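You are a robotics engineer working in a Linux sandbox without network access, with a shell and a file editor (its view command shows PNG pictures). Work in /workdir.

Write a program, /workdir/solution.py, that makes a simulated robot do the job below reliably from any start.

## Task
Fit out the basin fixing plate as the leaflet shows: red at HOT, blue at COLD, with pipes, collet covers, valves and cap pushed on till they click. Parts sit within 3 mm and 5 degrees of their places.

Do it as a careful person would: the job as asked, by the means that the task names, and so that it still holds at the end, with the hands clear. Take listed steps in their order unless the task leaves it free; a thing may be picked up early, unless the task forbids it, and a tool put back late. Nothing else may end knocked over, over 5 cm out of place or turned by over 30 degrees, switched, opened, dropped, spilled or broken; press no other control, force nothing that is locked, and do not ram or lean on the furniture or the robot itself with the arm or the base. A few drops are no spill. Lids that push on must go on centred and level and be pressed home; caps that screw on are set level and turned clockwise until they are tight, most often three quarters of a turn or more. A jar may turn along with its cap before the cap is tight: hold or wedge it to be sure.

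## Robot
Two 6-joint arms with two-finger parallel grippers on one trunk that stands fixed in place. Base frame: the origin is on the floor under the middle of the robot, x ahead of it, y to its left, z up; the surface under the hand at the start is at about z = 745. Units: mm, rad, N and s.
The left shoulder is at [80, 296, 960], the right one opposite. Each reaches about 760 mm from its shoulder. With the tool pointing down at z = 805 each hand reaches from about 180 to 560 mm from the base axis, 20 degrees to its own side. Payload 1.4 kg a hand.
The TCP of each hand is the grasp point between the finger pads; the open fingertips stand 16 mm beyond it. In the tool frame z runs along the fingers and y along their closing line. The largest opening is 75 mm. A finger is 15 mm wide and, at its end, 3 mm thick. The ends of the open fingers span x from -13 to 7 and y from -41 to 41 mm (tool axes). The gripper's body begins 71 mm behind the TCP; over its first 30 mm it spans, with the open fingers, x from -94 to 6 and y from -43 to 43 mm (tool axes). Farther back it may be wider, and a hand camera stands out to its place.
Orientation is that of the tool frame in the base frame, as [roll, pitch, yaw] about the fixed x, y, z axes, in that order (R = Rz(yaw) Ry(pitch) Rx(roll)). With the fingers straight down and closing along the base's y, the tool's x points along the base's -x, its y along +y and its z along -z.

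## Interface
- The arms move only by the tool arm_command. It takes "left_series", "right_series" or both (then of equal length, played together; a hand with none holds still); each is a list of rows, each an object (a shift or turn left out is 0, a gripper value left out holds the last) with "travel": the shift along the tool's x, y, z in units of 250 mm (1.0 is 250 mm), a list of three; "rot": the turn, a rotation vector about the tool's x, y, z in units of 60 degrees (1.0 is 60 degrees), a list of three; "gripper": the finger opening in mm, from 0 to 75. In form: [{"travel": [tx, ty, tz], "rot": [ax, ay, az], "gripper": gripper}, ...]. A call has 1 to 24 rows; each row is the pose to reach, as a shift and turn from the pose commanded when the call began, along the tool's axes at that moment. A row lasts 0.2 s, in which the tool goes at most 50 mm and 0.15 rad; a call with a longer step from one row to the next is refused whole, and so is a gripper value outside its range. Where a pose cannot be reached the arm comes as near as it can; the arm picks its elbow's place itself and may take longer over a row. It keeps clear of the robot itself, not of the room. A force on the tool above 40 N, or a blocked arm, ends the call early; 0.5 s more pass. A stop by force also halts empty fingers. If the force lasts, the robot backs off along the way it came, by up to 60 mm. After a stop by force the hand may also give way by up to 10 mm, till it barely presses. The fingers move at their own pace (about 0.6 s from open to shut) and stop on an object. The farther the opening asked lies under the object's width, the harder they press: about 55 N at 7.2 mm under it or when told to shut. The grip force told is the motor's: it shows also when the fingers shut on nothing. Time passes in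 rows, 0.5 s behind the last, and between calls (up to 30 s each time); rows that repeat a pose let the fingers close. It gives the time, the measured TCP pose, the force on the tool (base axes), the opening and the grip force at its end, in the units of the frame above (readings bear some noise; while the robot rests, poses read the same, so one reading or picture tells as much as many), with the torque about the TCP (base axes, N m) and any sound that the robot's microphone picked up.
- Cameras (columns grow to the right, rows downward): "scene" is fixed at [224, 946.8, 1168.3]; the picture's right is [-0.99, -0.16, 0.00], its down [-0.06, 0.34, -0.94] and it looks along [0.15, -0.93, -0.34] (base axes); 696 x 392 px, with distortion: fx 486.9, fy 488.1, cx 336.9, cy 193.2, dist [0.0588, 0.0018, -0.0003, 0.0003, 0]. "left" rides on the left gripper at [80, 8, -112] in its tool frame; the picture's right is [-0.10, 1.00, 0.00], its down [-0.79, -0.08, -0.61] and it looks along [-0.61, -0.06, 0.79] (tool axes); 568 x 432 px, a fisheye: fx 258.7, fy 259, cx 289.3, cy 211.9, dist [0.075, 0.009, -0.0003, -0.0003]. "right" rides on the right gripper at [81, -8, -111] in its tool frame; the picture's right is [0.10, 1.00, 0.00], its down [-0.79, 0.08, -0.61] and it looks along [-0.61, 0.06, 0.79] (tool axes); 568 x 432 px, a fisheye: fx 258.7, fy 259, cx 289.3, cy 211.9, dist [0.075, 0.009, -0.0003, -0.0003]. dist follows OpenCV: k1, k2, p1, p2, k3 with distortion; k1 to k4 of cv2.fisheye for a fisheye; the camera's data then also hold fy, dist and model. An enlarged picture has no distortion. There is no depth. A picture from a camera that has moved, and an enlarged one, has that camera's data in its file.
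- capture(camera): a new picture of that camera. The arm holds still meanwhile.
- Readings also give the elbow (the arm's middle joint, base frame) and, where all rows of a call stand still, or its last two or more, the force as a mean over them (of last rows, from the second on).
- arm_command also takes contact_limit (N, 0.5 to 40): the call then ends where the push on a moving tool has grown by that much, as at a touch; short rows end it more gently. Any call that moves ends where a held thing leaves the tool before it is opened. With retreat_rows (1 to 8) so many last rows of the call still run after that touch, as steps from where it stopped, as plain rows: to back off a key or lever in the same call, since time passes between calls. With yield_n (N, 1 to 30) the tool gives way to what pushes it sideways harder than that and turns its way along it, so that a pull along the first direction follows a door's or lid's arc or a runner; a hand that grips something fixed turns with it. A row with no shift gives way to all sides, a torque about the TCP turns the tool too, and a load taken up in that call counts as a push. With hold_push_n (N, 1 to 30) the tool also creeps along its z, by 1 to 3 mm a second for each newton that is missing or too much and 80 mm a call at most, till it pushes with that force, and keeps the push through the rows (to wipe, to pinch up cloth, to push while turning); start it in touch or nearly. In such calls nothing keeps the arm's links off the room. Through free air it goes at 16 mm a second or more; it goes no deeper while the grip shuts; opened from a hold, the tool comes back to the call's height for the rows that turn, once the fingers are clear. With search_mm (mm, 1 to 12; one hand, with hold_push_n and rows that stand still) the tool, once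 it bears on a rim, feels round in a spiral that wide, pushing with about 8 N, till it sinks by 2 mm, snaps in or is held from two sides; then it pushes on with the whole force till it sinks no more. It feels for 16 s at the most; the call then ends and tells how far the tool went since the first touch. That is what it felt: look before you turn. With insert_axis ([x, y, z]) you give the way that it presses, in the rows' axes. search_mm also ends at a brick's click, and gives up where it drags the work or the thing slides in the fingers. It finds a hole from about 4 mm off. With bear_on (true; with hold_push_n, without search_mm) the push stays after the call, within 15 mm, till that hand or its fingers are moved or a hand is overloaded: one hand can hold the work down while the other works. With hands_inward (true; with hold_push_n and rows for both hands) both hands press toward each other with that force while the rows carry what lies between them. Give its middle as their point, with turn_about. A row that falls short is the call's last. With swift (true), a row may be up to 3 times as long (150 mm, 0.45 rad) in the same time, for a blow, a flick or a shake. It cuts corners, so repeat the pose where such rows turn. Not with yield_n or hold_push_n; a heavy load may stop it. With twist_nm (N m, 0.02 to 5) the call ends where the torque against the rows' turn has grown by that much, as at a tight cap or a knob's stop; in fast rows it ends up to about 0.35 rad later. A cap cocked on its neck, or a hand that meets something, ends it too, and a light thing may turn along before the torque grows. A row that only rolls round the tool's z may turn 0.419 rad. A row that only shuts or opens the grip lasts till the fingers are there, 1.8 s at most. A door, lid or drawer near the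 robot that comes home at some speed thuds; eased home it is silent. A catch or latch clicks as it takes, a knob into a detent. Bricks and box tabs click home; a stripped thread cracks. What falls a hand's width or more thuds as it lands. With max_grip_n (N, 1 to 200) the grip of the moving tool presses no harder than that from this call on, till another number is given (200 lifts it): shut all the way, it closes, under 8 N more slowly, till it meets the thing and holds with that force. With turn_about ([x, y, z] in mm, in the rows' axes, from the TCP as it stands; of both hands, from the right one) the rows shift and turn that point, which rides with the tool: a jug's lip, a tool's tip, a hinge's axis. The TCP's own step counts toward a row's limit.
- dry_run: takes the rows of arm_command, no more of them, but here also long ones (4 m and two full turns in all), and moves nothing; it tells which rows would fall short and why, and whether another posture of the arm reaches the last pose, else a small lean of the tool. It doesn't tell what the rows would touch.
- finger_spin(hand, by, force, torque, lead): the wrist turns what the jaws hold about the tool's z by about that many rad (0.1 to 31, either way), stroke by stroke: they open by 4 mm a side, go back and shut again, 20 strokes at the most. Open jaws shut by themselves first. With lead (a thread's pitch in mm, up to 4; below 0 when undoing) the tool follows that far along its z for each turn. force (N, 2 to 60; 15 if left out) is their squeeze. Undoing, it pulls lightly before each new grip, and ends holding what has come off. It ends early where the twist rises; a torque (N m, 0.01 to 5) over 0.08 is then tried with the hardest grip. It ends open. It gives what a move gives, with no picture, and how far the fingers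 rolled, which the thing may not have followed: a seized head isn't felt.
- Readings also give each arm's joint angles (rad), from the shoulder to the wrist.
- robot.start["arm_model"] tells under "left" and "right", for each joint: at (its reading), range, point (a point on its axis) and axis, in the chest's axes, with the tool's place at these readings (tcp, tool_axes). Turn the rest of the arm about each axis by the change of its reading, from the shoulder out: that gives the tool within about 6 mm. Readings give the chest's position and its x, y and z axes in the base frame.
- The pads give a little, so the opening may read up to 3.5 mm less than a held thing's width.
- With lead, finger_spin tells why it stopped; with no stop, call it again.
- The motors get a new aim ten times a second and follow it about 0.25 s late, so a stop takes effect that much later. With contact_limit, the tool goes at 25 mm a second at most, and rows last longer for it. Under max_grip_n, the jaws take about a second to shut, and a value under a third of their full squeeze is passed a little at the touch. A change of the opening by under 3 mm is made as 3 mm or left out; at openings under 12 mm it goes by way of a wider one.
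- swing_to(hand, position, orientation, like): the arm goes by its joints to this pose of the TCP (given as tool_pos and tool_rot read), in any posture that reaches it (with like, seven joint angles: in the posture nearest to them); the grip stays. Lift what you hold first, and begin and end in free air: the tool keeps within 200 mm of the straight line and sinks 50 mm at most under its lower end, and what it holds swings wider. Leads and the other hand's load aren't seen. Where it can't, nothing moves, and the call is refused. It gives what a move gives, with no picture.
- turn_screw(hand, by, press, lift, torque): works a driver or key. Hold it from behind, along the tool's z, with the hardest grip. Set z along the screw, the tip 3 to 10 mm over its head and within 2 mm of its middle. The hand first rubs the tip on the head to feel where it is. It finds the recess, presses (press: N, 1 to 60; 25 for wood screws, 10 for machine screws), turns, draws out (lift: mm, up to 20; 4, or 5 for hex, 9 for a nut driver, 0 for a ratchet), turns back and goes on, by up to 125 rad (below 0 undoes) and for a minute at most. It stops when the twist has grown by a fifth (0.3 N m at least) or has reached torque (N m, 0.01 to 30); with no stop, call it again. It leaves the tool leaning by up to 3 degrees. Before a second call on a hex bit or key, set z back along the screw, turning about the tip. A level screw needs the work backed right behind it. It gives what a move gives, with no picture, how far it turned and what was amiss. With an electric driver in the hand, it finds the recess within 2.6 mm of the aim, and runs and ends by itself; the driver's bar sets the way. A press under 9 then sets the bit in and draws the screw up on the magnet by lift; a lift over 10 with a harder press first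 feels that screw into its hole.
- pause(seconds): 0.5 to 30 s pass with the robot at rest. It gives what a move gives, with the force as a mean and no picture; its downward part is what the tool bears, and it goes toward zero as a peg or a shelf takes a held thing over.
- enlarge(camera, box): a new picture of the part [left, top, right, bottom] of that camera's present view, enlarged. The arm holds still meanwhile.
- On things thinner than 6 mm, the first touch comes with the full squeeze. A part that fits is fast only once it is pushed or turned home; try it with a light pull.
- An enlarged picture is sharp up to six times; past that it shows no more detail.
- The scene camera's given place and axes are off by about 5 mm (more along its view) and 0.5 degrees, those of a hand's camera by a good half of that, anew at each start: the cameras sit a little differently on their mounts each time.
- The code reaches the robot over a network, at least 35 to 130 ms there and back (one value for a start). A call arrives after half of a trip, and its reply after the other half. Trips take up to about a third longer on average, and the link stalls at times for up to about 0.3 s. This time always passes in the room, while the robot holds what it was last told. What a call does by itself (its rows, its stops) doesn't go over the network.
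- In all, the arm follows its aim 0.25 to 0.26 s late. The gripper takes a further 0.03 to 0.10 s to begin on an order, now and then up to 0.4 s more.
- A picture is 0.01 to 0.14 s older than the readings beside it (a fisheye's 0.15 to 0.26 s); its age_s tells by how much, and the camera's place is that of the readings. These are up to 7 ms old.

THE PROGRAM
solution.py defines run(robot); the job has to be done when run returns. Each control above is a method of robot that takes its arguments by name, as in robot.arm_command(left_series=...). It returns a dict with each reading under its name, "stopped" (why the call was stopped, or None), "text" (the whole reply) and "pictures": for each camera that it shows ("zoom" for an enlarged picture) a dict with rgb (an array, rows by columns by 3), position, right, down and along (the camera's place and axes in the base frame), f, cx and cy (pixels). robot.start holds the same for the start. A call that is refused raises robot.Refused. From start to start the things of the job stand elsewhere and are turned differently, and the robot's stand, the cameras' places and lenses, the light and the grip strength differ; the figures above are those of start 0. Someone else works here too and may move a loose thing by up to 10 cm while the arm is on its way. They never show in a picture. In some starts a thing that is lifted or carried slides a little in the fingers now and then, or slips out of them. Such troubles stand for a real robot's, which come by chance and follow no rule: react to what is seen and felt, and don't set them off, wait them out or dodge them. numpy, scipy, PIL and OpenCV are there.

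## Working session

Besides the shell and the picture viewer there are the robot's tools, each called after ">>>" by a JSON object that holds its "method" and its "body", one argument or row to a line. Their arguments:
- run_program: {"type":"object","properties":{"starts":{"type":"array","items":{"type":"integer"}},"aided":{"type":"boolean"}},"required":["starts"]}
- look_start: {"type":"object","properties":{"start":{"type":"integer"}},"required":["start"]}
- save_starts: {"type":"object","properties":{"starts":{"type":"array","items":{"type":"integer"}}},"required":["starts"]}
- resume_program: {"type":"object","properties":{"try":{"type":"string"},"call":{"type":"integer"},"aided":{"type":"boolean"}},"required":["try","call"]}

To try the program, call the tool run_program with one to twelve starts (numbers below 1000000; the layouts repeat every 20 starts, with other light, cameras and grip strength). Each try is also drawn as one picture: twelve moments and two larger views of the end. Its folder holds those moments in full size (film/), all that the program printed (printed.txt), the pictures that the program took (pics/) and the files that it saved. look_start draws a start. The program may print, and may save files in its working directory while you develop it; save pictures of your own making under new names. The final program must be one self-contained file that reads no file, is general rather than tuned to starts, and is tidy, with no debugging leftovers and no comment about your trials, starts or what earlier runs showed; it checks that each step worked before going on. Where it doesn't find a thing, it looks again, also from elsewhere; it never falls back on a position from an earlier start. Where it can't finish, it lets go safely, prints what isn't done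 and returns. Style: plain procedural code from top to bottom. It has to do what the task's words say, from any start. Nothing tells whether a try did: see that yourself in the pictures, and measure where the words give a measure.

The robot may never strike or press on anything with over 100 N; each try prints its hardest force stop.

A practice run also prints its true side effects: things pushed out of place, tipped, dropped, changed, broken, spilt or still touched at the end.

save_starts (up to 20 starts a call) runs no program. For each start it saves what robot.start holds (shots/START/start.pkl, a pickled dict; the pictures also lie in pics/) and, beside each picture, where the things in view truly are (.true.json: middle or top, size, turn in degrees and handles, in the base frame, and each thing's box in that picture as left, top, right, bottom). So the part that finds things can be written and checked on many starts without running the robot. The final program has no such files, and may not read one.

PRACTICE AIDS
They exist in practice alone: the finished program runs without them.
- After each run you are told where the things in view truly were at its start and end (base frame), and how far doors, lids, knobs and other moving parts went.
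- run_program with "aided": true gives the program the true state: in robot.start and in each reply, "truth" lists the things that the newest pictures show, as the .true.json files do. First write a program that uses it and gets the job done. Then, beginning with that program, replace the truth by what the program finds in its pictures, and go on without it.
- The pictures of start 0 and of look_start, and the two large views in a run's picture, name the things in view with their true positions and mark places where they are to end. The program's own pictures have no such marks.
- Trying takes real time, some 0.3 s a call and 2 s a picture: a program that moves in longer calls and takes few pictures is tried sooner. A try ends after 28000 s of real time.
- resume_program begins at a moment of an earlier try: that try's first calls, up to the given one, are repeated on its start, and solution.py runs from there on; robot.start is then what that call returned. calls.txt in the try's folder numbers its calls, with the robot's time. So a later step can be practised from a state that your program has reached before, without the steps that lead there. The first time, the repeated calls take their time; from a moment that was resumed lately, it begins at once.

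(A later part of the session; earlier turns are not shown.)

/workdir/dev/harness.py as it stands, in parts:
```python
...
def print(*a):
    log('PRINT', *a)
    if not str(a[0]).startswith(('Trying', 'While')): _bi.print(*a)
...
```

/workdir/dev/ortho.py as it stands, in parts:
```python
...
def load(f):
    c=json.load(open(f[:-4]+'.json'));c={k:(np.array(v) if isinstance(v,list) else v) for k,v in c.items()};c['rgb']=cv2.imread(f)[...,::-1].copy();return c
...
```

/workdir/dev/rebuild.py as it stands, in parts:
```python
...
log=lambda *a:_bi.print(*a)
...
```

```bash
cd /workdir && cat dev/src/75_plan.py; ls runs/029_start104 | grep -v pkl | grep -v '^v' ; ls runs/029_start104/*.pkl | grep -v -E 'search|confirm' | head -60
```

```text
# ---------------------------------------------------------------- planning grips and ways

TIP = 10.5
STAND_OFF = 45.0
LEEWAY = 2.0
SPINS = 24
PATCH_PITCH = 24.0
NOWHERE = np.full((1, 3), 1e4)
FINGER_SKIN = {side: skin(FINGERS[side], 5) for side in (1, -1)}
PALM_SKIN = {hand: skin(PALM[hand], 12) for hand in SIDE}


def hand_skin(hand, opening):
    return np.vstack([FINGER_SKIN[side] + side * opening / 2 * Y for side in (1, -1)] + [PALM_SKIN[hand]])


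def room(hand, q, opening, obstacles, load=None):
    """The least gap (mm) that a posture leaves round the arm and the points it carries; less counts the farther from the tips."""
    T, links = true_tool(hand, q, 0, ARM[hand]["error"]), apply(WORLD["base"], chain(hand, q)[0][1:])
    points = hand_skin(hand, opening) if load is None else np.vstack([hand_skin(hand, opening), load])
    gaps = clearance(apply(T, points), obstacles, 32) - 0.03 * (np.linalg.norm(points * (1, 0, 1) - TIP * Z, axis=1) - 15).clip(0)
    arm = np.vstack([np.linspace(links[0], links[1], 8), np.linspace(links[1], links[2], 3)])
    return min(gaps.min(), clearance(arm, obstacles, 70).min() - 38)


def travel(robot, hand, goal, grip=None):
    """Takes the arm by its joints to a posture or a tool pose, over whatever is in the way.

    The fingers narrow first and widen last.
    """
    regain_aim(robot, hand)
    arm, obstacles = ARM[hand], in_the_way(hand)
    start, goal = posture(hand), goal if goal.ndim == 1 else motor_angles(hand, goal)
    if ease(goal) < 0:
        raise Trouble("a place is out of reach")
    load = apply(arm["held"], skin(arm["part"]["body"], 8)) if arm["part"] else None
    narrowing = grip is not None and grip < arm["opening"]
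    opening = grip if narrowing else arm["opening"]
    ends = [room(hand, q, opening, obstacles, load) for q in (start, goal)]

    def spare(corners):
        least = 99.0
        for a, b in zip(corners, corners[1:]):
            for q in np.linspace(a, b, int(abs(b - a).max() / 0.05) + 2)[1:]:
                wanted = min(18, *(0.7 * gap + 40 * abs(q - end).max() for gap, end in zip(ends, (start, goal))))
                least = min(least, room(hand, q, opening, obstacles, load) - wanted)
                if least < -10:
                    return least
        return least

    def raised(q, by):
        return np.clip(q - by * np.array([0, 1, -0.25 * (by > 0.2), 0, 0, 0]), JOINT_LOW + 0.05, JOINT_HIGH - 0.05)

    rises = sorted(((a, b) for a in (0, 0.15, 0.3, 0.5, 0.8) for b in (0, 0.15, 0.3, 0.5, 0.8)), key=sum)
    best, most = None, -10
    for a, b in rises:
        corners = [start] + [raised(q, by) for q, by in ((start, a), (goal, b)) if by] + [goal]
        gap = spare(corners)
        if gap > most:
            best, most = corners, gap
        if gap >= 0:
            break
    #D log('   travel', hand, (a, b), most, np.array(ends))
    if best is None:
        raise Trouble("no way is free for the arm")
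    if not follow(robot, hand, [q for a, b in zip(best, best[1:]) for q in joint_line(a, b)], grip=grip if narrowing else None):
        raise Trouble("the arm was stopped on its way")
    regain_aim(robot, hand)
    if grip is not None and grip > opening + 2:
        send(robot, hand, [arm["aim"]], grip=grip)


def grasps(kind, every=False):
    """Tool poses in a part's frame. Round parts are taken across, at each lean from SPINS sides; the patch by a long edge.

    With every, they include those that only serve to pick the part up.
    """
    if kind == "patch":
        return np.array([turn(Z, side) @ pose((-39, along, 6)) @ turn(Z, slant) @ turn(Y, 90) @ turn(Z, roll)
                         for side in (0, 180) for along in range(-75, 76, 15)
                         for slant in range(-40, 41, 10) for roll in (90, -90)])
    first, last = ((-90, 90) if every else (-30, 45)) if kind in RINGS else (-150, 150) if every else (-127.5, 127.5)
    heights, result = range(8, 81, 8) if every and kind in ("pipe", "waste") else GRIP_HEIGHTS[kind], []
    for lean in np.arange(first, last + 1, 7.5):
        least = 1.6 + 5.5 * np.cos(np.radians(lean)) + 6.2 * abs(np.sin(np.radians(lean)))
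        sides = [pose(axes=tool_axes(360 * k / SPINS, lean)) @ pose(-TIP * Z) for k in range(SPINS)]
        result += [shifted(side, max(height, least) * Z) for height in heights for side in sides]
    return np.array(result)


def is_low_patch(part, T):
    return part["kind"] == "patch" and T[2, 3] < BLOCK_TOP - 10


def tipped(T, grasp, edge):
    """The patch at T with its gripped side turned up about the near (-1) or the far (1) lower edge."""
    side = -np.sign(grasp[0, 3])
    return T @ pose(45 * edge * side * X) @ turn(Y, side * PATCH_PITCH) @ pose(-45 * edge * side * X)


def reach_pose(part, T, grasp):
    """The tool's pose for taking a part at T. For a low patch it is pitched, with the lower finger just under the edge."""
    return tipped(T, grasp, -1) @ pose(7 * Z) @ grasp if is_low_patch(part, T) else T @ grasp


def opening_for(part, taking):
    return min(WIDTH[part["kind"]] + (20 if taking and part["kind"] != "waste" else 12), 75)


def rise_for(part, T):
    """How far a part at T has to be lifted straight up to be free."""
    if on_its_axis(part, T):
        return max(part["entry"] - T[2, 3], 0) + 30
    return 50.0 if part["kind"] == "patch" else 42.0


def grip_room(hand, part, T, grasp, taking, obstacles):
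    """The room to spare (mm) for coming to a part at T, and for lifting it from there; below zero it cuts into the margins."""
    at, opening, spare = reach_pose(part, T, grasp), opening_for(part, taking), 4.0
    shut = tipped(T, grasp, 1) @ grasp if is_low_patch(part, T) else at
    itself, margin = ([], 1.5) if part["kind"] == "patch" else ([(part["body"], T)], 3.5)
    coming = [(at, 0.7), (shifted(at, 3 * Z), margin)] + [(at @ pose(-back * Z), margin) for back in (15, 30, STAND_OFF)]
    checks = [(place, wanted, opening, itself) for place, wanted in coming]
    checks += [(shifted(shut, share * rise_for(part, T) * Z), 3.5, WIDTH[part["kind"]], []) for share in (0.33, 0.66, 1)]
    for k, (place, wanted, width, more) in enumerate(checks):
        q = motor_angles(hand, place)
        gap = room(hand, q, width, obstacles + more) - wanted + part["margin_cut"] if ease(q) > 0.04 else -np.inf
        if gap < -2 * LEEWAY:
            return gap
        spare = min(spare, gap) if 0 < k < len(coming) or gap < 0 else spare
    return spare


def out_of_sight(hand, part, grasp, obstacles):
    """The share of a part that other things hide from the hand's camera as it comes for this grip."""
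    camera = reach_pose(part, part["pose"], grasp) @ pose(-STAND_OFF * Z) @ ARM[hand]["mount"]
    return hidden(apply(part["pose"], part["skin"][::7]), camera[:3, 3], obstacles).mean()


def tightness(spare):
    """The cost of a grip with this room to spare."""
    return 0.3 * (4 - spare) + 2.5 * max(-spare, 0) if spare > -LEEWAY else np.inf


def free_spots(part, avoid=NOWHERE):
    """Level places in front of the robot with nothing near them, nor any of the points to avoid."""
    grid = apply(WORLD["base"], np.c_[np.mgrid[270:500:20, -440:441:20].reshape(2, -1).T, np.zeros(12 * 45)])
    others, spots = things(part), []
    inward = np.minimum(140 - abs(grid[:, 0] + 20), 440 - abs(grid[:, 1]))
    grid[:, 2] = np.where(inward > 0, 0, BENCH)
    tall = [(solid(body["hulls"][1:]), T) if body is BOARD else (body, T) for body, T in others if body is not BENCH_TOP]
    gap = np.minimum(clearance(grid + 6 * Z, tall, 110), np.linalg.norm(grid[:, None, :2] - avoid[:, :2], axis=2).min(1))
    level = (abs(inward) > (24 if part["body"]["radius"] < 30 else 36)) & (abs(grid[:, 1]) < 470)
    for k in np.argsort(-gap):
        if level[k] and gap[k] > 52 and all(np.linalg.norm(grid[k] - other) > 55 for other in spots):
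            spots.append(grid[k])
    return spots[:36]


def set_on(body, T, place):
    """T shifted so that the body stands on a place, with its middle above it."""
    return shifted(T, place - apply(T, body["middle"]) * (1, 1, 0) - lowest(body, T) * Z)


def stopovers(part):
    """Poses in which a part can be set down on its way: each with whether it may be turned about its axis, and a cost."""
    kind, result = part["kind"], []
    lying = [turn(Y, 85) @ turn(Z, roll) for roll in (90, -90)] if kind == "valve" else [turn(Y, 90)]
    for place in free_spots(part) if kind != "patch" else ():
        if kind != "pipe":
            result.append((pose(place), True, 0.0))
        if kind not in RINGS and part["pose"][2, 2] < 0.7:
            result += [(set_on(part["body"], turn(Z, yaw) @ rest, place), False, 1.0)
                       for yaw in range(0, 360, 30) for rest in lying]
    return result


def posture_costs(part, tools):
    """For each hand and tool pose, a cost by the arm's posture and by mishaps with this part; infinite where it cannot be."""
    outline = np.array([(-94, 0, -58, 1), (97, 0, -112, 1), (0, 43, -71, 1), (0, -43, -71, 1),
                        (-44, 0, -200, 1), (-125, 0, -200, 1)], float)
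    ahead, above = inverse(WORLD["base"])[0] @ tools @ outline.T, tools[:, 2] @ outline.T
    plinth = apply(WORLD["base"], PLINTH["corners"])[:, 2].max()
    clear = (above > np.where(ahead > PLINTH["corners"][:, 0].max(), BENCH, plinth)).all(1)
    costs = np.full((2, len(tools)), np.inf)
    for k, hand in enumerate(SIDE):
        error = ARM[hand]["error"]
        q = joints_for(hand, inverse(true_base(hand, error)) @ tools[clear]) - error[:6]
        cost = 4 * (0.35 - ease(q)).clip(0) + 0.3 * (q[:, 4] - np.pi / 2) ** 2 + 0.05 * q[:, 5] ** 2
        costs[k, clear] = np.where(ease(q) > 0.07 + 0.02 * WEIGHT[part["kind"]], cost, np.inf)
    for at in part["mishaps"]:
        costs += 2 * ((tools[:, :3, 2] @ at[:3, 2] > 0.96) & (np.linalg.norm(tools[:, :3, 3] - at[:3, 3], axis=1) < 70))
    closing_slope, tilt = abs(tools[:, 2, 1]), np.arccos(-tools[:, 2, 2].clip(-1, 1))
    return costs + (0 if part["kind"] == "patch" else 3 * closing_slope ** 2 + 0.5 * tilt ** 2)


def grip_costs(part, T, options):
    """The same for each hand and grasp of a part at T."""
    tools = np.array([reach_pose(part, T, grasp) for grasp in options]) if part["kind"] == "patch" else T @ options
    return posture_costs(part, tools)


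def cheapest(costs, spare):
    """The index of the least cost once the tightness that spare(index) tells is added, or None."""
    best, least = None, np.inf
    for flat in np.argsort(costs, axis=None)[:3000]:
        index = np.unravel_index(flat, costs.shape)
        if costs[index] >= least:
            break
        cost = costs[index] + tightness(spare(*index))
        if cost < least:
            best, least = index, cost
    return best


def plan_pick_up(part, obstacles):
    """The best hand and grasp for just picking a part up, or None."""
    options, T, hands = grasps(part["kind"], every=True), part["pose"], list(SIDE)
    best = cheapest(grip_costs(part, T, options), lambda h, g: grip_room(hands[h], part, T, options[g], True, obstacles))
    #D log('pick up', part['name'], best and (hands[best[0]], options[best[1]][:3, 3], options[best[1]][:3, 2] * 10, grip_room(hands[best[0]], part, T, options[best[1]], True, obstacles)))
    return best and (hands[best[0]], options[best[1]])


def plan_lay_down(hand, avoid):
    """A pose on a free spot at which the part in the hand can be let go, to tip over as little as may be."""
    part, held = ARM[hand]["part"], ARM[hand]["held"]
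    body, kind, grasp, obstacles = part["body"], part["kind"], inverse(held), things()
    if kind == "patch":
        turns, tips = [tipped(np.eye(4), grasp, 1)], [PATCH_PITCH]
    else:
        turns = [pose(axes=tool_axes(0, tilt)) @ held for tilt in range(-90, 91, 3)]
        tilts = [angle(T[:3, 2], Z) for T in turns]
        tips = [tilt if kind in RINGS or tilt < 2.5 and kind != "pipe" else 8 + abs(tilt - 90) for tilt in tilts]
    ways = [(set_on(body, turn(Z, yaw) @ T, np.zeros(3)), tip)
            for T, tip in zip(turns, tips) if tip < 50 for yaw in range(0, 360, 15)]
    places = [(shifted(T, place), 0.1 * tip + 0.04 * k) for k, place in enumerate(free_spots(part, avoid)) for T, tip in ways]
    places += [(tipped(part["last"] @ turn(Z, yaw), grasp, 1), -9) for yaw in (0, 180) if kind == "patch"]

    def spare(k):
        T = places[k][0]
        postures = [motor_angles(hand, at) for at in (T @ grasp, T @ grasp @ pose(-STAND_OFF * Z), shifted(T @ grasp, 50 * Z))]
        gaps = [room(hand, q, opening_for(part, True), obstacles) if ease(q) > 0.04 else -np.inf for q in postures]
        return min(gaps[0] - 0.7, min(gaps[1:]) - 5, clearance(apply(T, part["skin"]) + 4 * Z, obstacles).min() - 3)

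    tools = np.array([T for T, _ in places]).reshape(-1, 4, 4) @ grasp
    best = cheapest(posture_costs(part, tools)[list(SIDE).index(hand)] + [cost for _, cost in places], spare)
    if best is None:
        raise Trouble(f"there is no place to put the {part['name']} down")
    #D log('lay down', part['name'], show(places[best[0]][0]), places[best[0]][1], spare(*best))
    return places[best[0]][0]


def plan(part, obstacles):
    """The first leg (hand, grasp, where to) of the cheapest way, by stopovers if need be, to get a part to its seat; or None.

    The room for a grip is checked only once a way uses it. Till then the grip counts as doubtful, more so round by round.
    """
    kind, options, started = part["kind"], grasps(part["kind"]), on_its_axis(part, part["pose"])
    seats = [(seat_of(part) @ turn(Z, yaw), kind not in ("valve", "patch"), 0.0)
             for yaw in ((0, 180) if kind == "patch" else (0,))]
    places = [(part["pose"], False, 0.0)] + seats + ([] if started else stopovers(part))
    costs = np.stack([grip_costs(part, T, options) + extra for T, _, extra in places], 1)
    lean = np.degrees(np.arccos(-options[:, 2, 2].clip(-1, 1)))
    if kind == "patch":
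        costs[:, 0] += (options[:, 1, 3] / 60) ** 2 + 2 * options[:, 1, 2] ** 2
    elif kind in CLICKING:
        costs[:, 1] += 0.03 * (GRIP_HEIGHTS[kind][0] - (options @ (0, 0, TIP, 1))[:, 2]).clip(0)
        costs[:, 1] += 2 * (options[:, 2, 0] > 0) + (lean / 45) ** 2
        costs[:, 1] += np.where(lean > 46, np.inf if kind == "valve" or started else 6, 0)
    index = np.arange(len(options))
    nodes = [(p, k) for p, (_, round_, _) in enumerate(places) for k in range(SPINS if round_ else 1)]
    place = np.array([p for p, _ in nodes])
    grasp = np.array([index - index % SPINS + (index + k) % SPINS if k else index for _, k in nodes])
    goals, checked = (place > 0) & (place <= len(seats)), np.zeros(costs.shape, bool)

    def check(h, p, g):
        if not checked[h, p, g] and np.isfinite(costs[h, p, g]):
            spare = grip_room(list(SIDE)[h], part, places[p][0], options[g], not 0 < p <= len(seats), obstacles)
            costs[h, p, g] += tightness(spare) if p or started or kind == "patch" or spare > -1 else np.inf
            if not p and np.isfinite(costs[h, p, g]):
                costs[h, p, g] += 5 * out_of_sight(list(SIDE)[h], part, options[g], obstacles) ** 2
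        checked[h, p, g] = True

    for h, p, g in np.argwhere(np.isfinite(costs[:, :1 + len(seats)])):
        check(h, p, g)
    for doubt in np.arange(1, 5, 0.01):
        table = (costs + doubt * ~checked).astype(np.float32)[:, place[:, None], grasp]
        to_go = np.where(goals, 0, np.inf).astype(np.float32)
        for _ in range(3):
            holding = (table + to_go[:, None])[:, 1:].min(1)
            to_go = np.where(goals, 0, 3 + (table + holding[:, None]).min((0, 2)))
        if not np.isfinite(to_go[0]):
            return None
        node, legs = 0, []
        while not goals[node]:
            h, g = np.unravel_index((table[:, node] + holding).argmin(), holding.shape)
            after = 1 + (table[h, 1:, g] + to_go[1:]).argmin()
            legs, node = legs + [(h, g, node, after)], after
        steps = [(h, place[n], grasp[n, g]) for h, g, *ends in legs for n in ends]
        if all(checked[step] for step in steps):
            h, g, _, after = legs[0]
            #D log('plan', part['name'], to_go[0], [(list(SIDE)[h], round(lean[g] * np.sign(options[g, 2, 0] * -1 + 1e-9)), 'seat' if goals[b] else (places[place[b]][0][:3, 3].round().astype(int).tolist(), round(angle(places[place[b]][0][:3, 2], Z)))) for h, g, a, b in legs], 'spots', len(places), 'rounds', round((doubt - 1) * 100))
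            return list(SIDE)[h], options[g], places[place[after]][0] @ turn(Z, 360 * nodes[after][1] / SPINS)
        for step in steps:
            check(*step)
    return None


def plan_handover(part, obstacles):
    """A way for the patch from one hand to the other: hand, grasp, the place in the air, the other's grasp and the seat."""
    options = grasps("patch")
    off_centre = (options[:, 1, 3] / 90) ** 2 + options[:, 1, 2] ** 2
    seats = [seat_of(part) @ turn(Z, yaw) for yaw in (0, 180)]

    def usable(T, taking):
        costs = grip_costs(part, T, options) + off_centre
        for h, g in np.argwhere(np.isfinite(costs)):
            costs[h, g] += tightness(grip_room(list(SIDE)[h], part, T, options[g], taking, obstacles))
        return costs

    taking, placing = usable(part["pose"], True), np.array([usable(seat, False) for seat in seats])
    places = [WORLD["base"] @ pose((x, y, 1010)) @ turn(Z, yaw)
              for x in (500, 550) for y in (-80, 0, 80) for yaw in range(0, 360, 30)]
    holding = np.array([grip_costs(part, T, options) for T in places])
    ways = []
    for h, hand in enumerate(SIDE):
        first, second = (np.flatnonzero(np.isfinite(costs)) for costs in (taking[h], placing[:, 1 - h].min(0)))
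        air = holding[:, h][:, first, None] + holding[:, 1 - h][:, None, second]
        total = air.min(0) + taking[h, first, None] + placing[:, 1 - h, second].min(0)
        ways += [(total[a, b], hand, first[a], second[b], air[:, a, b].argmin()) for a, b in np.argwhere(np.isfinite(total))]
    for _, hand, first, second, place in sorted(ways):
        other, T = OTHER[hand], places[place]
        if all(clearance(apply(options[second] @ pose(-coming * Z), hand_skin(other, 50)),
                         hand_shapes(hand, options[first] @ pose(-leaving * Z), 50)).min() > 15
               for coming, leaving in ((0, 0), (STAND_OFF, 0), (0, STAND_OFF))):
            if min(grip_room(who, part, T, options[g], True, obstacles) for who, g in ((hand, first), (other, second))) >= 0:
                #D log('handover plan', _, hand, options[first][:3, 3], options[first][:3, 2], options[second][:3, 3], options[second][:3, 2], show(T), heading(T[:3, 0]))
                return hand, options[first], T, options[second], seats[placing[:, list(SIDE).index(other), second].argmin()]
    return None


def plan_leg(part, obstacles):
    return plan(part, obstacles) or (plan_handover(part, obstacles) if part["kind"] == "patch" else None)
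calls.txt
film
film.png
log.txt
pics
printed.txt
solution.py
runs/029_start104/state_blue_pipe_81.pkl
runs/029_start104/state_end_499.pkl
runs/029_start104/state_over_blue_pipe_93.pkl
runs/029_start104/state_over_red_collet_cover_144.pkl
runs/029_start104/state_over_red_collet_cover_196.pkl
runs/029_start104/state_over_red_collet_cover_295.pkl
runs/029_start104/state_over_red_pipe_59.pkl
runs/029_start104/state_red_collet_cover_111.pkl
runs/029_start104/state_red_collet_cover_130.pkl
runs/029_start104/state_red_collet_cover_173.pkl
runs/029_start104/state_red_collet_cover_275.pkl
runs/029_start104/state_red_collet_cover_345.pkl
runs/029_start104/state_red_collet_cover_354.pkl
runs/029_start104/state_red_collet_cover_362.pkl
runs/029_start104/state_red_collet_cover_370.pkl
runs/029_start104/state_red_collet_cover_379.pkl
runs/029_start104/state_red_collet_cover_384.pkl
runs/029_start104/state_red_collet_cover_433.pkl
runs/029_start104/state_red_collet_cover_442.pkl
runs/029_start104/state_red_collet_cover_458.pkl
runs/029_start104/state_red_collet_cover_467.pkl
runs/029_start104/state_red_collet_cover_472.pkl
runs/029_start104/state_red_collet_cover_490.pkl
runs/029_start104/state_red_pipe_49.pkl
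runs/029_start104/trace.pkl
```

```bash
cd /workdir && python3 - <<'E'
import pickle,numpy as np
np.set_printoptions(precision=3,suppress=True,linewidth=220)
t=pickle.load(open('runs/029_start104/trace.pkl','rb'))
for r in t:
    if 143<=r['n']<=164 or 243<=r['n']<=266:
        print(r['n'],r['hand'][0],'q',r['q'],'want',r['want'],'miss',r['miss'],'F',np.round(r['force']),r['done'],r['rows'])
E
sed -n 248,268p runs/029_start104/calls.txt
```

```text
143 l q [1.056 0.583 1.853 0.229 1.563 0.006] want [-0.    -0.099 -0.036  0.135 -0.    -0.   ] miss [-0.    -0.003 -0.009  0.01  -0.    -0.   ] F [ 1.  1. -4.] True 8
144 l q [0.386 0.994 0.607 1.066 1.628 0.103] want [-0.672  0.41  -1.252  0.844  0.057  0.097] miss [-0.007  0.001 -0.006  0.007 -0.005  0.001] F [-12.   4.  -3.] True 19
145 l q [0.376 0.967 0.745 0.963 1.619 0.102] want [-0.007 -0.029  0.122 -0.091 -0.005  0.001] miss [ 0.004 -0.004 -0.016  0.01   0.     0.001] F [12. -3.  1.] True 4
146 l q [0.385 0.962 0.742 0.965 1.618 0.105] want [ 0.004 -0.012  0.     0.     0.     0.003] miss [ 0.    -0.006  0.003 -0.001  0.     0.   ] F [11. -4.  2.] True 1
147 l q [0.386 0.962 0.742 0.965 1.619 0.106] want [ 0.     0.    -0.01   0.006  0.     0.   ] miss [-0.     0.    -0.01   0.006  0.    -0.   ] F [ 4. -2. -1.] True 1
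148 l q [0.386 0.962 0.735 0.97  1.62  0.105] want [ 0.    -0.005  0.     0.     0.    -0.003] miss [-0.001 -0.005  0.006 -0.004  0.    -0.003] F [ 5. -2. -2.] True 1
151 l q [0.393 1.089 0.506 1.139 1.623 0.107] want [ 0.     0.134 -0.247  0.176  0.     0.005] miss [-0.006  0.008 -0.017  0.006 -0.001  0.004] F [-10.   4.  -2.] True 1
152 l q [0.394 1.095 0.467 1.134 1.642 0.109] want [ 0.     0.     0.    -0.018  0.017  0.   ] miss [-0.002 -0.005  0.038 -0.014 -0.001 -0.001] F [-9.  3. -1.] True 1
153 l q [0.375 1.095 0.485 1.129 1.603 0.107] want [-0.013  0.     0.02   0.    -0.036  0.   ] miss [ 0.001 -0.     0.002  0.005 -0.001  0.   ] F [-3.  0. -1.] True 1
154 l q [0.377 1.109 0.48  1.129 1.59  0.081] want [ 0.     0.007  0.     0.    -0.011 -0.025] miss [ 0.    -0.007  0.005  0.     0.002  0.001] F [-10.   4.  -1.] True 1
155 l q [0.379 1.109 0.46  1.138 1.592 0.071] want [ 0.     0.     0.     0.     0.    -0.005] miss [ 0.    -0.     0.02  -0.008  0.     0.005] F [-9.  4. -0.] True 1
156 l q [0.378 1.116 0.444 1.149 1.598 0.101] want [0.    0.    0.014 0.    0.007 0.027] miss [ 0.    -0.007  0.03  -0.011  0.003 -0.002] F [-1.  1.  0.] True 1
157 l q [0.379 1.118 0.442 1.174 1.598 0.097] want [ 0.     0.     0.     0.012  0.    -0.009] miss [ 0.    -0.002  0.002 -0.013 -0.    -0.006] F [ 4. -2.  2.] True 1
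158 l q [0.379 1.116 0.452 1.152 1.597 0.088] want [ 0.     0.     0.    -0.012  0.    -0.007] miss [ 0.     0.    -0.01   0.009  0.     0.002] F [ 5. -4.  0.] True 1
159 l q [0.379 1.127 0.448 1.139 1.597 0.087] want [0.    0.018 0.    0.    0.    0.   ] miss [0.    0.01  0.003 0.013 0.    0.   ] F [ 6. -2.  6.] True 5
164 l q [ 1.015  0.788  1.471  0.474  1.54  -0.036] want [ 0.636 -0.326  0.988 -0.654 -0.053 -0.121] miss [ 0.002  0.003 -0.021  0.003  0.001  0.003] F [ 5. -7. -2.] True 18
243 l q [0.39  1.104 0.476 1.116 1.626 0.108] want [-0.     0.026 -0.089  0.063  0.     0.   ] miss [-0.004 -0.015  0.016 -0.007  0.    -0.001] F [-10.   3.  -2.] True 3
244 l q [0.375 0.993 0.697 0.968 1.618 0.09 ] want [-0.005 -0.128  0.242 -0.155 -0.006 -0.011] miss [ 0.006 -0.018  0.021 -0.009 -0.     0.005] F [13. -5.  2.] True 2
245 l q [0.385 0.988 0.705 0.97  1.616 0.102] want [ 0.006 -0.008  0.     0.007  0.     0.005] miss [ 0.001 -0.003 -0.008  0.006  0.002 -0.005] F [ 6. -2. -0.] True 1
246 l q [0.386 0.989 0.703 0.971 1.617 0.096] want [ 0.    -0.007  0.     0.     0.    -0.004] miss [-0.    -0.007  0.001 -0.001  0.     0.   ] F [ 1.  0. -3.] True 1
247 l q [0.386 0.989 0.703 0.971 1.619 0.096] want [ 0.     0.    -0.013  0.01   0.     0.   ] miss [-0.     0.    -0.013  0.01   0.    -0.   ] F [ 2. -2. -2.] True 1
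248 l q [0.385 0.981 0.707 0.971 1.62  0.095] want [ 0.    -0.007  0.     0.     0.003  0.   ] miss [ 0.     0.    -0.003  0.     0.003  0.001] F [-0.  2. -3.] True 1
252 l q [0.381 0.778 1.144 0.704 1.602 0.086] want [ 0.    -0.199  0.419 -0.294 -0.013 -0.008] miss [ 0.     0.004 -0.018 -0.027  0.001  0.002] F [ 4. -1. -1.] True 1
253 l q [0.38  0.826 1.059 0.773 1.603 0.085] want [ 0.     0.048 -0.097  0.     0.     0.   ] miss [ 0.     0.002 -0.012 -0.068  0.     0.001] F [-15.   6.   1.] True 1
254 l q [0.382 0.858 0.992 0.832 1.606 0.085] want [ 0.     0.038 -0.09   0.     0.     0.   ] miss [ 0.     0.006 -0.023 -0.059  0.    -0.   ] F [-16.   7.  -2.] True 1
255 l q [0.38  0.856 0.993 0.83  1.604 0.086] want [ 0.    -0.005  0.    -0.082  0.     0.   ] miss [ 0.    -0.004 -0.001 -0.081  0.    -0.   ] F [-3.  2. -2.] True 1
256 l q [0.391 0.897 0.906 0.903 1.637 0.093] want [ 0.008  0.039 -0.092  0.     0.027  0.006] miss [ 0.004 -0.    -0.005 -0.072 -0.004 -0.001] F [-17.   8.   0.] True 1
257 l q [0.392 0.947 0.803 0.985 1.632 0.086] want [ 0.     0.042 -0.094  0.    -0.015 -0.003] miss [-0.001 -0.008  0.008 -0.082 -0.014  0.003] F [-18.   7.  -1.] True 1
258 l q [0.399 0.986 0.721 1.055 1.635 0.095] want [ 0.003  0.045 -0.1    0.     0.     0.008] miss [-0.003  0.006 -0.017 -0.07   0.     0.001] F [-18.   8.  -2.] True 1
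259 l q [0.396 1.038 0.612 1.14  1.622 0.098] want [-0.004  0.054 -0.115  0.     0.     0.003] miss [-0.004  0.002 -0.007 -0.085  0.01  -0.   ] F [-18.   7.  -2.] True 1
260 l q [0.395 1.078 0.529 1.203 1.609 0.102] want [-0.007  0.066 -0.136  0.     0.     0.   ] miss [-0.007  0.026 -0.053 -0.063  0.013 -0.004] F [-11.   4.   2.] True 1
261 l q [0.404 1.143 0.398 1.292 1.615 0.105] want [ 0.     0.078 -0.157  0.     0.035  0.   ] miss [-0.006  0.014 -0.026 -0.089  0.033 -0.004] F [-14.   4.   2.] True 1
263 r q [-0.902 -0.309  1.705  1.097  1.572 -0.001] want [-1.759 -0.655  0.069  0.741 -0.427 -0.404] miss [-0.001  0.008 -0.005  0.004 -0.004  0.   ] F [ 3. -1.  3.] True 27
265 l q [ 1.012  0.675  1.697  0.136  1.523 -0.036] want [ 0.611 -0.447  1.269 -1.092 -0.085 -0.136] miss [0.002 0.008 0.01  0.034 0.013 0.004] F [ 4. -6. -1.] True 20
266 l q [ 1.016  0.778  1.738  0.041  1.561 -0.028] want [ 0.003  0.093  0.038 -0.079  0.014  0.004] miss [-0.001 -0.008 -0.002  0.015 -0.02  -0.002] F [-1.  3.  7.] True 9
248 607.6 s arm_command
249 608.0 s enlarge
250 608.7 s enlarge
251 609.1 s enlarge
252 614.9 s arm_command
253 616.7 s arm_command
254 618.5 s arm_command
255 620.4 s arm_command
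256 622.2 s arm_command
257 624.0 s arm_command
258 625.8 s arm_command
259 627.6 s arm_command
260 629.4 s arm_command
261 631.2 s arm_command
262 637.0 s arm_command
263 639.3 s arm_command
264 650.1 s swing_to
265 655.8 s arm_command
266 659.2 s arm_command
267 661.0 s arm_command
268 662.8 s arm_command
```

```bash
cd /workdir && python3 - <<'E'
import pickle,numpy as np,glob,re
np.set_printoptions(precision=3,suppress=True,linewidth=220)
big=[];miss=[];n=0
for f in sorted(glob.glob('runs/02[4569]_*/trace.pkl')):
    t=pickle.load(open(f,'rb'))
    for r in t:
        if r['rows']==1 and r['free'] and r['rest']:
            n+=1
            if abs(r['want']).max()>0.06: big.append((f[5:18],r['n'],r['part'],round(abs(r['want']).max(),2),round(r['q'][2],2)))
            miss.append((abs(r['miss']).max(),f[5:18],r['n'],r['part'],int(abs(r['miss']).argmax()),np.round(r['force'])))
print(n,len(big),sum(b[3]>0.1 for b in big));print([b for b in big if b[3]>0.1])
m=np.array([x[0] for x in miss]);print(np.percentile(m,[50,90,99,99.9]))
for x in sorted(miss,key=lambda x:-x[0])[:24]:print(x)
seat=[];anch=[]
for f in sorted(glob.glob('runs/02[0-9]_*/log.txt')):
    for l in open(f):
        if '  seat ' in l and 'seat 0.0 ' not in l: seat.append((float(l.split('seat ')[1].split()[0]),f[5:18],l.split()[0]))
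        if '  anchor ' in l:
            v=[float(x) for x in re.sub(r'\[[^\]]*\]','',l.split('anchor')[1]).split()]
            anch.append((max(v),v,f[5:18],l.split()[0]))
print(len(seat),sorted(seat)[:15]);print(len(anch),sorted(anch)[:14])
E
cat dev/rebuild.py; sed -n 1,200p dev/src/40_fit.py | grep -n "^def " 
```

```text
4804 56 15
[('024_start63/t', 150, 'cover', np.float64(0.19), np.float64(1.02)), ('025_start70/t', 129, 'cover', np.float64(0.21), np.float64(0.9)), ('025_start71/t', 164, 'cover', np.float64(0.24), np.float64(0.92)), ('025_start72/t', 456, 'valve', np.float64(0.2), np.float64(1.02)), ('025_start88/t', 404, None, np.float64(0.11), np.float64(1.92)), ('025_start88/t', 548, 'valve', np.float64(0.17), np.float64(1.19)), ('025_start88/t', 615, 'cap', np.float64(0.11), np.float64(0.77)), ('026_start81/t', 450, 'valve', np.float64(0.14), np.float64(1.06)), ('029_start101/', 452, 'valve', np.float64(0.23), np.float64(0.95)), ('029_start104/', 66, 'pipe', np.float64(0.21), np.float64(0.99)), ('029_start104/', 151, 'cover', np.float64(0.25), np.float64(0.51)), ('029_start104/', 252, 'cover', np.float64(0.42), np.float64(1.14)), ('029_start104/', 259, 'cover', np.float64(0.12), np.float64(0.61)), ('029_start104/', 260, 'cover', np.float64(0.14), np.float64(0.53)), ('029_start104/', 261, 'cover', np.float64(0.16), np.float64(0.4))]
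[0.005 0.012 0.024 0.07 ]
(np.float64(0.08870019916115002), '029_start104/', 261, 'cover', 3, array([-14.,   4.,   2.]))
(np.float64(0.08540363725792521), '029_start104/', 259, 'cover', 3, array([-18.,   7.,  -2.]))
(np.float64(0.082153119232795), '029_start104/', 257, 'cover', 3, array([-18.,   7.,  -1.]))
(np.float64(0.0813685241705343), '029_start104/', 255, 'cover', 3, array([-3.,  2., -2.]))
(np.float64(0.07180742070024126), '029_start104/', 256, 'cover', 3, array([-17.,   8.,   0.]))
(np.float64(0.06963496036088412), '029_start104/', 258, 'cover', 3, array([-18.,   8.,  -2.]))
(np.float64(0.06814762097550431), '029_start104/', 253, 'cover', 3, array([-15.,   6.,   1.]))
(np.float64(0.06290058067664805), '029_start104/', 260, 'cover', 3, array([-11.,   4.,   2.]))
(np.float64(0.059068425540104164), '029_start104/', 254, 'cover', 3, array([-16.,   7.,  -2.]))
(np.float64(0.04920498747880364), '024_start57/t', 60, 'pipe', 2, array([-6.,  4., -3.]))
(np.float64(0.040121965578863494), '024_start59/t', 326, None, 3, array([-7., -1., -1.]))
(np.float64(0.03974484046538551), '029_start117/', 306, 'patch', 3, array([-3., -2.,  0.]))
(np.float64(0.03935622488447388), '029_start107/', 141, 'cover', 2, array([-8., -7., -2.]))
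(np.float64(0.03845143644485316), '029_start104/', 152, 'cover', 2, array([-9.,  3., -1.]))
(np.float64(0.037366330947139315), '029_start110/', 349, None, 3, array([ 0., -2.,  5.]))
(np.float64(0.03551538570192614), '026_start108/', 391, 'collar', 2, array([-4., -5., -1.]))
(np.float64(0.03406748427465178), '029_start104/', 216, 'cover', 2, array([ 9., -4.,  1.]))
(np.float64(0.033364135444713616), '025_start71/t', 397, 'collar', 2, array([-7., -4., -0.]))
(np.float64(0.0331358089283047), '024_start65/t', 197, 'waste', 2, array([-7., -2., -1.]))
(np.float64(0.03251836435267197), '025_start88/t', 405, None, 3, array([-1., -2.,  4.]))
(np.float64(0.031716082144268354), '024_start59/t', 356, 'patch', 3, array([-1., -2.,  0.]))
(np.float64(0.031279002493210806), '024_start59/t', 338, 'patch', 3, array([-4., -6.,  2.]))
(np.float64(0.029874408806832398), '029_start104/', 156, 'cover', 2, array([-1.,  1.,  0.]))
(np.float64(0.029303517970733273), '026_start76/t', 380, 'collar', 2, array([ 3.,  2., -2.]))
676 [(0.15, '021_start0/lo', '[472'), (0.19, '023_start55/l', '[465'), (0.19, '026_start94/l', '[523'), (0.22, '022_start21/l', '[442'), (0.25, '021_start0/lo', '[450'), (0.26, '022_start21/l', '[431'), (0.27, '026_start79/l', '[558'), (0.3, '021_start21/l', '[391'), (0.3, '026_start75/l', '[322'), (0.3, '026_start81/l', '[449'), (0.31, '021_start21/l', '[302'), (0.32, '021_start21/l', '[347'), (0.32, '021_start21/l', '[413'), (0.33, '021_start0/lo', '[406'), (0.33, '025_start73/l', '[570')]
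1589 [(0.05, [0.05, 0.05], '029_start104/', '[302'), (0.07, [0.07, 0.03], '029_start104/', '[345'), (0.08, [0.07, 0.08], '029_start104/', '[342'), (0.08, [0.08, 0.05], '029_start104/', '[339'), (0.12, [0.12, 0.05], '029_start104/', '[336'), (0.14, [0.14], '021_start0/lo', '[472'), (0.16, [0.16, 0.0], '023_start42/l', '[411'), (0.18, [0.18], '021_start0/lo', '[384'), (0.18, [0.18, 0.0], '023_start42/l', '[423'), (0.18, [0.18, 0.07], '029_start124/', '[465'), (0.18, [0.18, 0.08], '025_start67/l', '[513'), (0.2, [0.08, 0.2], '024_start60/l', '[542'), (0.2, [0.2], '021_start0/lo', '[362'), (0.2, [0.2], '021_start0/lo', '[406')]
# rebuilds the survey state of a run of the final build from its pictures: python3 dev/rebuild.py RUNDIR -> /tmp/rebuilt_RUNDIR.pkl
import sys; A=sys.argv[1:]; sys.argv=sys.argv[:1]
exec(open('/workdir/dev/p3.py').read())
log=lambda *a:_bi.print(*a)
def wide_views(run):
    fs=sorted([f for f in glob.glob('/workdir/runs/%s/pics/*.png'%run) if f.endswith(('left.png','right.png')) and '/000_' not in f],key=lambda f:int(f.split('/')[-1].split('_')[0]))
    last={h:PARKINGS[0] for h in SIDE}
    for f in fs:
        pic=loadpic(f); h=f[:-4].split('_')[-1]; v=dict(make_view(pic,camera_pose(pic)),camera=h); q=joints_for(h,v['T']@inverse(ARM[h]['mount']))
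        yield placed(dict(v,q=q,lean=np.sign(q-last[h]),opening=75.,file=f.split('/')[-1])); last[h]=q; last[OTHER[h]]=PARKINGS[0]
def rebuild(run):
    f='/tmp/rebuilt_%s.pkl'%run
    if os.path.exists(f): return load_state(pickle.load(open(f,'rb')))
    class R: start=pickle.load(open('/workdir/shots/%s/start.pkl'%run.split('start')[1],'rb'))
    wake(R); list_parts()
    import itertools; views=list(itertools.islice(wide_views(run),20))
    points=fit_arms(views,*adjust_bundle(views)); learn_casts(views); plate=find_plate(views)
    WORLD["leaflet"] = find_leaflet(set_work_frame(views, points, plate)); spot_all(list(PART.values()), views)
    save_state('x'); os.rename('state_x_0.pkl',f)
5:def lens_of(picture):
11:def make_view(picture, T):
18:def camera_pose(picture):
23:def project(view, points):
32:def sight(view, pixels):
43:def in_picture(view, pixels, border=3):
47:def sample(image, pixels):
53:def visible_edges(view, body, T, others=(), most=600):
63:def edge_lines(view, points, along):
71:def edge_profiles(view, pixels, normal, reach):
83:def edge_offsets(view, pixels, normal, blur):
94:def fit_pose(body, T, views, others=(), blurs=(2, 1.4, 1, 0.7, 0.5, 0.35, 0.3), hold=None, most=600):
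124:def edge_evidence(views, body, T, others, blur=0.5):
136:def near_pose(body, aim, turns, shifts, axes=np.eye(3)):
```

```bash
cd /workdir && sed -n 60,139p dev/src/40_fit.py; cat dev/mock.py | head -150
```

```text
    return index[~hidden(apply(T, body["points"][index]), view["T"][:3, 3], [(body, T), *others, *view.get("hand", ())])]


def edge_lines(view, points, along):
    """Pixels of edge samples, the edges' normals there and how far (px a mm) a shift moves them across."""
    pixels = project(view, points)
    slope = np.stack([project(view, points + 0.1 * axis) - pixels for axis in (X, Y, Z)], 2) / 0.1
    normal = unit(np.einsum("nij,nj->ni", slope, along))[:, ::-1] * (1, -1)
    return pixels, normal, np.einsum("ni,nij->nj", normal, slope)


def edge_profiles(view, pixels, normal, reach):
    """Offsets (px) across each edge, and how much like that edge the picture is there (0 to 1)."""
    offsets = np.arange(-reach - 1, reach + 2)
    line = pixels[:, None] + offsets[:, None] * normal[:, None]
    side = 1.5 * normal[:, None, ::-1] * (1, -1)
    before, middle, after = (sample(view["lab"], line + k * side) for k in (-1, 0, 1))
    mean = (before + middle + after) / 3
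    across = np.linalg.norm(mean[:, 2:] - mean[:, :-2], axis=2) / 2
    lengthwise = np.linalg.norm(after - before, axis=2)[:, 1:-1] / 3
    return offsets[1:-1], np.maximum(across - 0.7 * lengthwise, 0)


def edge_offsets(view, pixels, normal, blur):
    """For each sample the offset (px) to the picture's edges within about blur px, and its weight."""
    offsets, strength = edge_profiles(view, pixels, normal, int(2.5 * blur.max()) + 2)
    before, here, after = strength[:, :-2], strength[:, 1:-1], strength[:, 2:]
    peak = (here > before) & (here >= after)
    place = offsets[1:-1] + peak * 0.5 * (before - after) / np.minimum(before - 2 * here + after, -1e-6)
    vote = peak * here ** 2 / (here ** 2 + 4) * np.sqrt(here.clip(0, 9)) * np.exp(-0.5 * (place / blur[:, None]) ** 2)
    total = vote.sum(1) + 1e-9
    return (vote * place).sum(1) / total, total / (total + 0.5)


def fit_pose(body, T, views, others=(), blurs=(2, 1.4, 1, 0.7, 0.5, 0.35, 0.3), hold=None, most=600):
    """Moves a shape till its edges lie on the pictures' edges, seeking within each blur (mm) in turn.

    hold(T) gives further equations (rows, wanted values) for the step. Returns the pose and the share of edges found.
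    """
    found = 0.0
    for blur in blurs:
        middle = apply(T, body["middle"])
        rows, wanted = [np.diag([body["radius"]] * 3 + [1] * 3) * 0.3 / blur], [np.zeros(6)]
        weights = [np.zeros(most // 15 + 25)]
        for view in views:
            index = visible_edges(view, body, T, others, most)
            if len(index) < 8:
                continue
            points = apply(T, body["points"][index])
            pixels, normal, slope = edge_lines(view, points, body["along"][index] @ T[:3, :3].T)
            scale = np.linalg.norm(slope, axis=1)
            offset, weight = edge_offsets(view, pixels, normal, np.maximum(blur * scale, 0.8))
            trust = np.sqrt(weight / (1 + (0.4 * scale) ** 2))
            rows.append(trust[:, None] * np.c_[np.cross(points - middle, slope), slope])
            wanted.append(trust * offset)
            weights.append(weight)
        if hold:
            more = hold(T)
            rows, wanted = rows + [more[0]], wanted + [more[1]]
        step = np.linalg.lstsq(np.concatenate(rows), np.concatenate(wanted), rcond=None)[0]
        T, found = nudged(T, step, middle), np.concatenate(weights).mean()
    return T, found


def edge_evidence(views, body, T, others, blur=0.5):
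    """How many edge samples a view bears out, beyond those that chance would."""
    total = 0.0
    for view in views:
        index = visible_edges(view, body, T, others, 3000)
        if len(index):
            pixels, normal, slope = edge_lines(view, apply(T, body["points"][index]), body["along"][index] @ T[:3, :3].T)
            weight = edge_offsets(view, pixels, normal, np.maximum(blur * np.linalg.norm(slope, axis=1), 0.8))[1]
            total += (weight - 0.25).sum()
    return total / max(len(views), 1)


def near_pose(body, aim, turns, shifts, axes=np.eye(3)):
    """Equations that keep a fit near a pose: within turns (degrees) about and shifts (mm) along the given axes."""
    rows = block_diag(axes.T, axes.T) * 3 / np.r_[np.radians(turns), shifts][:, None]
    return lambda T: (rows, rows @ np.r_[spin_of(aim[:3, :3] @ T[:3, :3].T), apply(aim - T, body["middle"])])
# offline kinematic stand-in for the robot: python3 dev/mock.py N [events]   (needs /tmp/parts_N.pkl)
import os,time
os.makedirs('/tmp/mock',exist_ok=True); os.chdir('/tmp/mock')
exec(open('/workdir/dev/data.py').read()); exec(open('/workdir/dev/harness.py').read().replace("'log.txt'","'log_%s.txt'%sys.argv[1]"))
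dump=lambda *a:0
if '-j' not in sys.argv: jpg=lambda *a:0
COL=dict(red=(200,55,48),blue=(50,85,170),orange=(235,125,65),green=(140,170,150),wood=(175,140,105),brass=(170,140,50),black=(70,70,70),white=(230,230,230))
class Mock:
    class Refused(Exception): pass
    def __init__(s,events):
        s.start={}; s.t=0; s.cmd={h:a['aim'].copy() for h,a in ARM.items()}; s.q={h:a['q'].copy() for h,a in ARM.items()}; s.w={h:75. for h in ARM}
        s.P={k:p['pose'].copy() for k,p in PART.items()}; s.held={}; s.clicked=set(); s.events=events; s.carried=0
    def tool(s,h): return true_tool(h,s.q[h],ARM[h]['lean'],ARM[h]['error'])
    def reply(s,text='',stopped=None):
        r=dict(text=text,stopped=stopped,time_s=s.t)
        for h in ARM:
            T=chain(h,s.q[h])[1]; r.update({h+'_tool_pos':T[:3,3],h+'_tool_rot':Rotation.from_matrix(T[:3,:3]).as_euler('xyz'),h+'_gripper_width':s.w[h],h+'_contact_force':[0,0,0],h+'_ft_torque':[0,0,0]})
        return r
    def swing_to(s,hand,position,orientation,like=None):
        s.cmd[hand]=pose(position,Rotation.from_euler('xyz',orientation).as_matrix()); s.q[hand]=joints_for(hand,s.cmd[hand]); return s.reply()
    def arm_command(s,**kw):
        kw.pop('max_grip_n',0); (k,rows),=kw.items(); h=k[:-7]; A=s.cmd[h]; text=''; assert len(rows)<=24; s.t+=.2*len(rows)+.6
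        for r in rows:
            s.cmd[h]=A@pose(np.array(r['travel'])*250,spin(np.array(r['rot'])*np.pi/3)); q=joints_for(h,s.cmd[h])
            if ease(q)<-0.02: s.cmd[h]=chain(h,s.q[h])[1]; return s.reply('out of reach')
            old=s.q[h]
            if h in s.held: n,H=s.held[h]; q=q-give(h,old,WEIGHT[PART[n]['kind']]*Z,apply(H,PART[n]['body']['middle']))
            s.q[h]=old.clip(q-TRAIL[1],q-TRAIL[0])
            if h in s.held:
                p=PART[n]; T=s.tool(h)@H; S=seat_of(p)
                if on_its_axis(p,s.P[n]) and T[2,3]<S[2,3]:
                    if T[2,3]<S[2,3]-8 and n not in s.clicked and p['kind'] in CLICKING: s.clicked.add(n); text='heard: snap'
                    if s.P[n][2,3]<S[2,3]+1.5: s.q[h]=old
                if on_its_axis(p,s.P[n]) and (s.tool(h)@H)[2,3]<S[2,3]-1: s.q[h]=old+(s.q[h]-old)*np.clip((s.P[n][2,3]-S[2,3])/(s.P[n][2,3]-(s.tool(h)@H)[2,3]),0,1)
                s.P[n]=s.tool(h)@H if len(s.held)<2 else s.P[n]
                if s.P[n][2,3]>100 and len(rows)>8 and ('drop',n) in s.events:
                    s.events.remove(('drop',n)); T=pose((-210,s.P[n][1,3]*.5,0))@(np.eye(4) if p['kind'] in RINGS+('patch',) else turn(Z,70)@turn(Y,90)@turn(Z,90)); s.P[n]=shifted(T,(BENCH-lowest(p['body'],T))*Z); del s.held[h]; s.w[h]=0; s.cmd[h]=chain(h,s.q[h])[1]; return s.reply('','the held thing left')
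            else:
                for e in list(s.events):
                    if e[0]=='move' and np.linalg.norm(s.tool(h)[:3,3]-s.P[e[1]][:3,3])<110: s.events.remove(e); s.P[e[1]]=shifted(s.P[e[1]],(0,70,0))
                if s.w[h]>20 and room(h,s.q[h],s.w[h],[(PART[n]['body'],T) for n,T in s.P.items() if n!='patch']+furniture())<-2.5: log('MOCK: hand collides',s.tool(h)[:3,3])
            if 'gripper' in r:
                g=r['gripper']; assert 0<=g<=75; s.w[h]=g
                if h in s.held and g>WIDTH[PART[n]['kind']]:
                    del s.held[h]; p=PART[n]
                    if on_its_axis(p,s.P[n]): s.P[n]=pose(seat_of(p)[:3,3],aligned(s.P[n][:3,2],Z)@s.P[n][:3,:3])
                elif h not in s.held and g==0:
                    for n,T in s.P.items():
                        if n=='patch' and T[2,3]<50: T=tipped(T,inverse(T)@s.tool(h),1)
                        if clearance(apply(s.tool(h),[(0,0,12),(0,0,8),(0,0,-2)]),[(PART[n]['body'],T)]).min()<1 and (ARM[h]['opening']>WIDTH[PART[n]['kind']]-1) and n==CURRENT[0]:
                            s.held[h]=n,as_gripped(PART[n],inverse(s.tool(h))@T)
                    if h in s.held: n=s.held[h][0]
                if h in s.held: s.w[h]=WIDTH[PART[s.held[h][0]]['kind']]-1
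        return s.reply(text)
    def shoot(s,camera,box=None):
        s.t+=.3
        if camera=='scene': lens=dict(WORLD['scene']); given=np.eye(4)
        else: lens=dict(ARM[camera]['lens'],T=s.tool(camera)@true_mount(camera,ARM[camera]['error'])); given=chain(camera,s.q[camera])[1]@ARM[camera]['mount']
        if box:
            assert box[2]>box[0] and box[3]>box[1]
            d=sight(lens,[(u,v) for u in np.linspace(box[0],box[2],3) for v in np.linspace(box[1],box[3],3)]); d=d[:,:2]/d[:,2:].clip(.2); f=500/np.ptp(d,axis=0).max()
            lens.update(fisheye=None,focal=np.array([f,f]),centre=-d.min(0)*f,size=(np.ptp(d,axis=0)*f).astype(int))
        im=np.zeros((*lens['size'][::-1],3),np.uint8); im[:]=COL['wood']; eye=lens['T'][:3,3]
        all_=[(PLATE,WORLD['plate'])]+[(PART[n]['body'],T) for n,T in s.P.items()]+[t for h in ARM for t in fingers(s.tool(h),s.w[h])]
        hs=[(h,T) for b,T in all_ for h in b['hulls']]
        for h,T in sorted(hs,key=lambda x:-np.linalg.norm(apply(x[1],x[0]['middle'])-eye)-200*(x[0]['radius']>90)):
            if apply(inverse(lens['T'])@T,h['corners'])[:,2].min()>5: cv2.fillConvexPoly(im,cv2.convexHull((16*project(lens,apply(T,h['corners'])).clip(-3000,3000)).astype(np.int32)),COL.get(h['colour'],(150,150,150)),cv2.LINE_AA,4)
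        for k,(b,T) in enumerate(all_[:13]):
            i=visible_edges(lens,b,T,all_[:k]+all_[k+1:],3000)
            if len(i):
                for a,c in zip(*[(16*project(lens,apply(T,b['points'][i]+e*b['along'][i]))).astype(int) for e in (-.8,.8)]): cv2.line(im,tuple(map(int,a)),tuple(map(int,c)),(110,110,110),1,cv2.LINE_AA,4)
        pic=dict(rgb=im,f=lens['focal'][0],fy=lens['focal'][1],cx=lens['centre'][0],cy=lens['centre'][1],position=given[:3,3],right=given[:3,0],down=given[:3,1],along=given[:3,2])
        if lens['fisheye'] is not None: pic.update(model='fisheye',dist=list(lens['fisheye']))
        return dict(text='',pictures={'zoom' if box else camera:pic})
    capture=enlarge=shoot
CURRENT=[None]; _take=take
def take(robot,hand,part,grasp): CURRENT[0]=part['name']; return _take(robot,hand,part,grasp)
n=int(sys.argv[1]); D=pickle.load(open('/tmp/parts_%d.pkl'%n,'rb')); S=pickle.load(open('/workdir/runs/014_start0/state_red_pipe_49.pkl','rb'))
WORLD.update(S['WORLD']); WORLD.update(D['WORLD']); list_parts()
for h in SIDE: ARM[h]={**S['ARM'][h],**D['ARM'][h],'cast':np.zeros(2,np.float32),'trail':TRAIL.copy(),'held':None,'parked':PARKINGS[0]}; WORLD['heard']=[]
for k,p in D['PART'].items(): PART[k]['pose']=laid_flat(PART[k],p['pose'])
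R=_Robot(Mock([tuple(a.split(':')) for a in sys.argv[2:] if ':' in a])); t=time.time()
if '-stuck' in sys.argv:
    def plan_lay_down(*a): raise Trouble('test: no place')
    _thread=thread; _seen=set()
    def thread(robot,hand,*a):
        n_=ARM[hand]['part']['name']
        if n_ in ('red collet cover',) and n_ not in _seen: _seen.add(n_); travel(robot,hand,shifted(tool(hand),(-120,60,0))); raise robot.Refused('test')
        return _thread(robot,hand,*a)
try:
    for p in PART.values(): fit_part(R,p); log('====',p['name'])
    recover(R)
except Exception: print(_tb.format_exc()[-900:])
print(n,'done',[k for k,p in PART.items() if not p['fitted']],'calls',_ST['n'],'%.0fs'%(time.time()-t))
```

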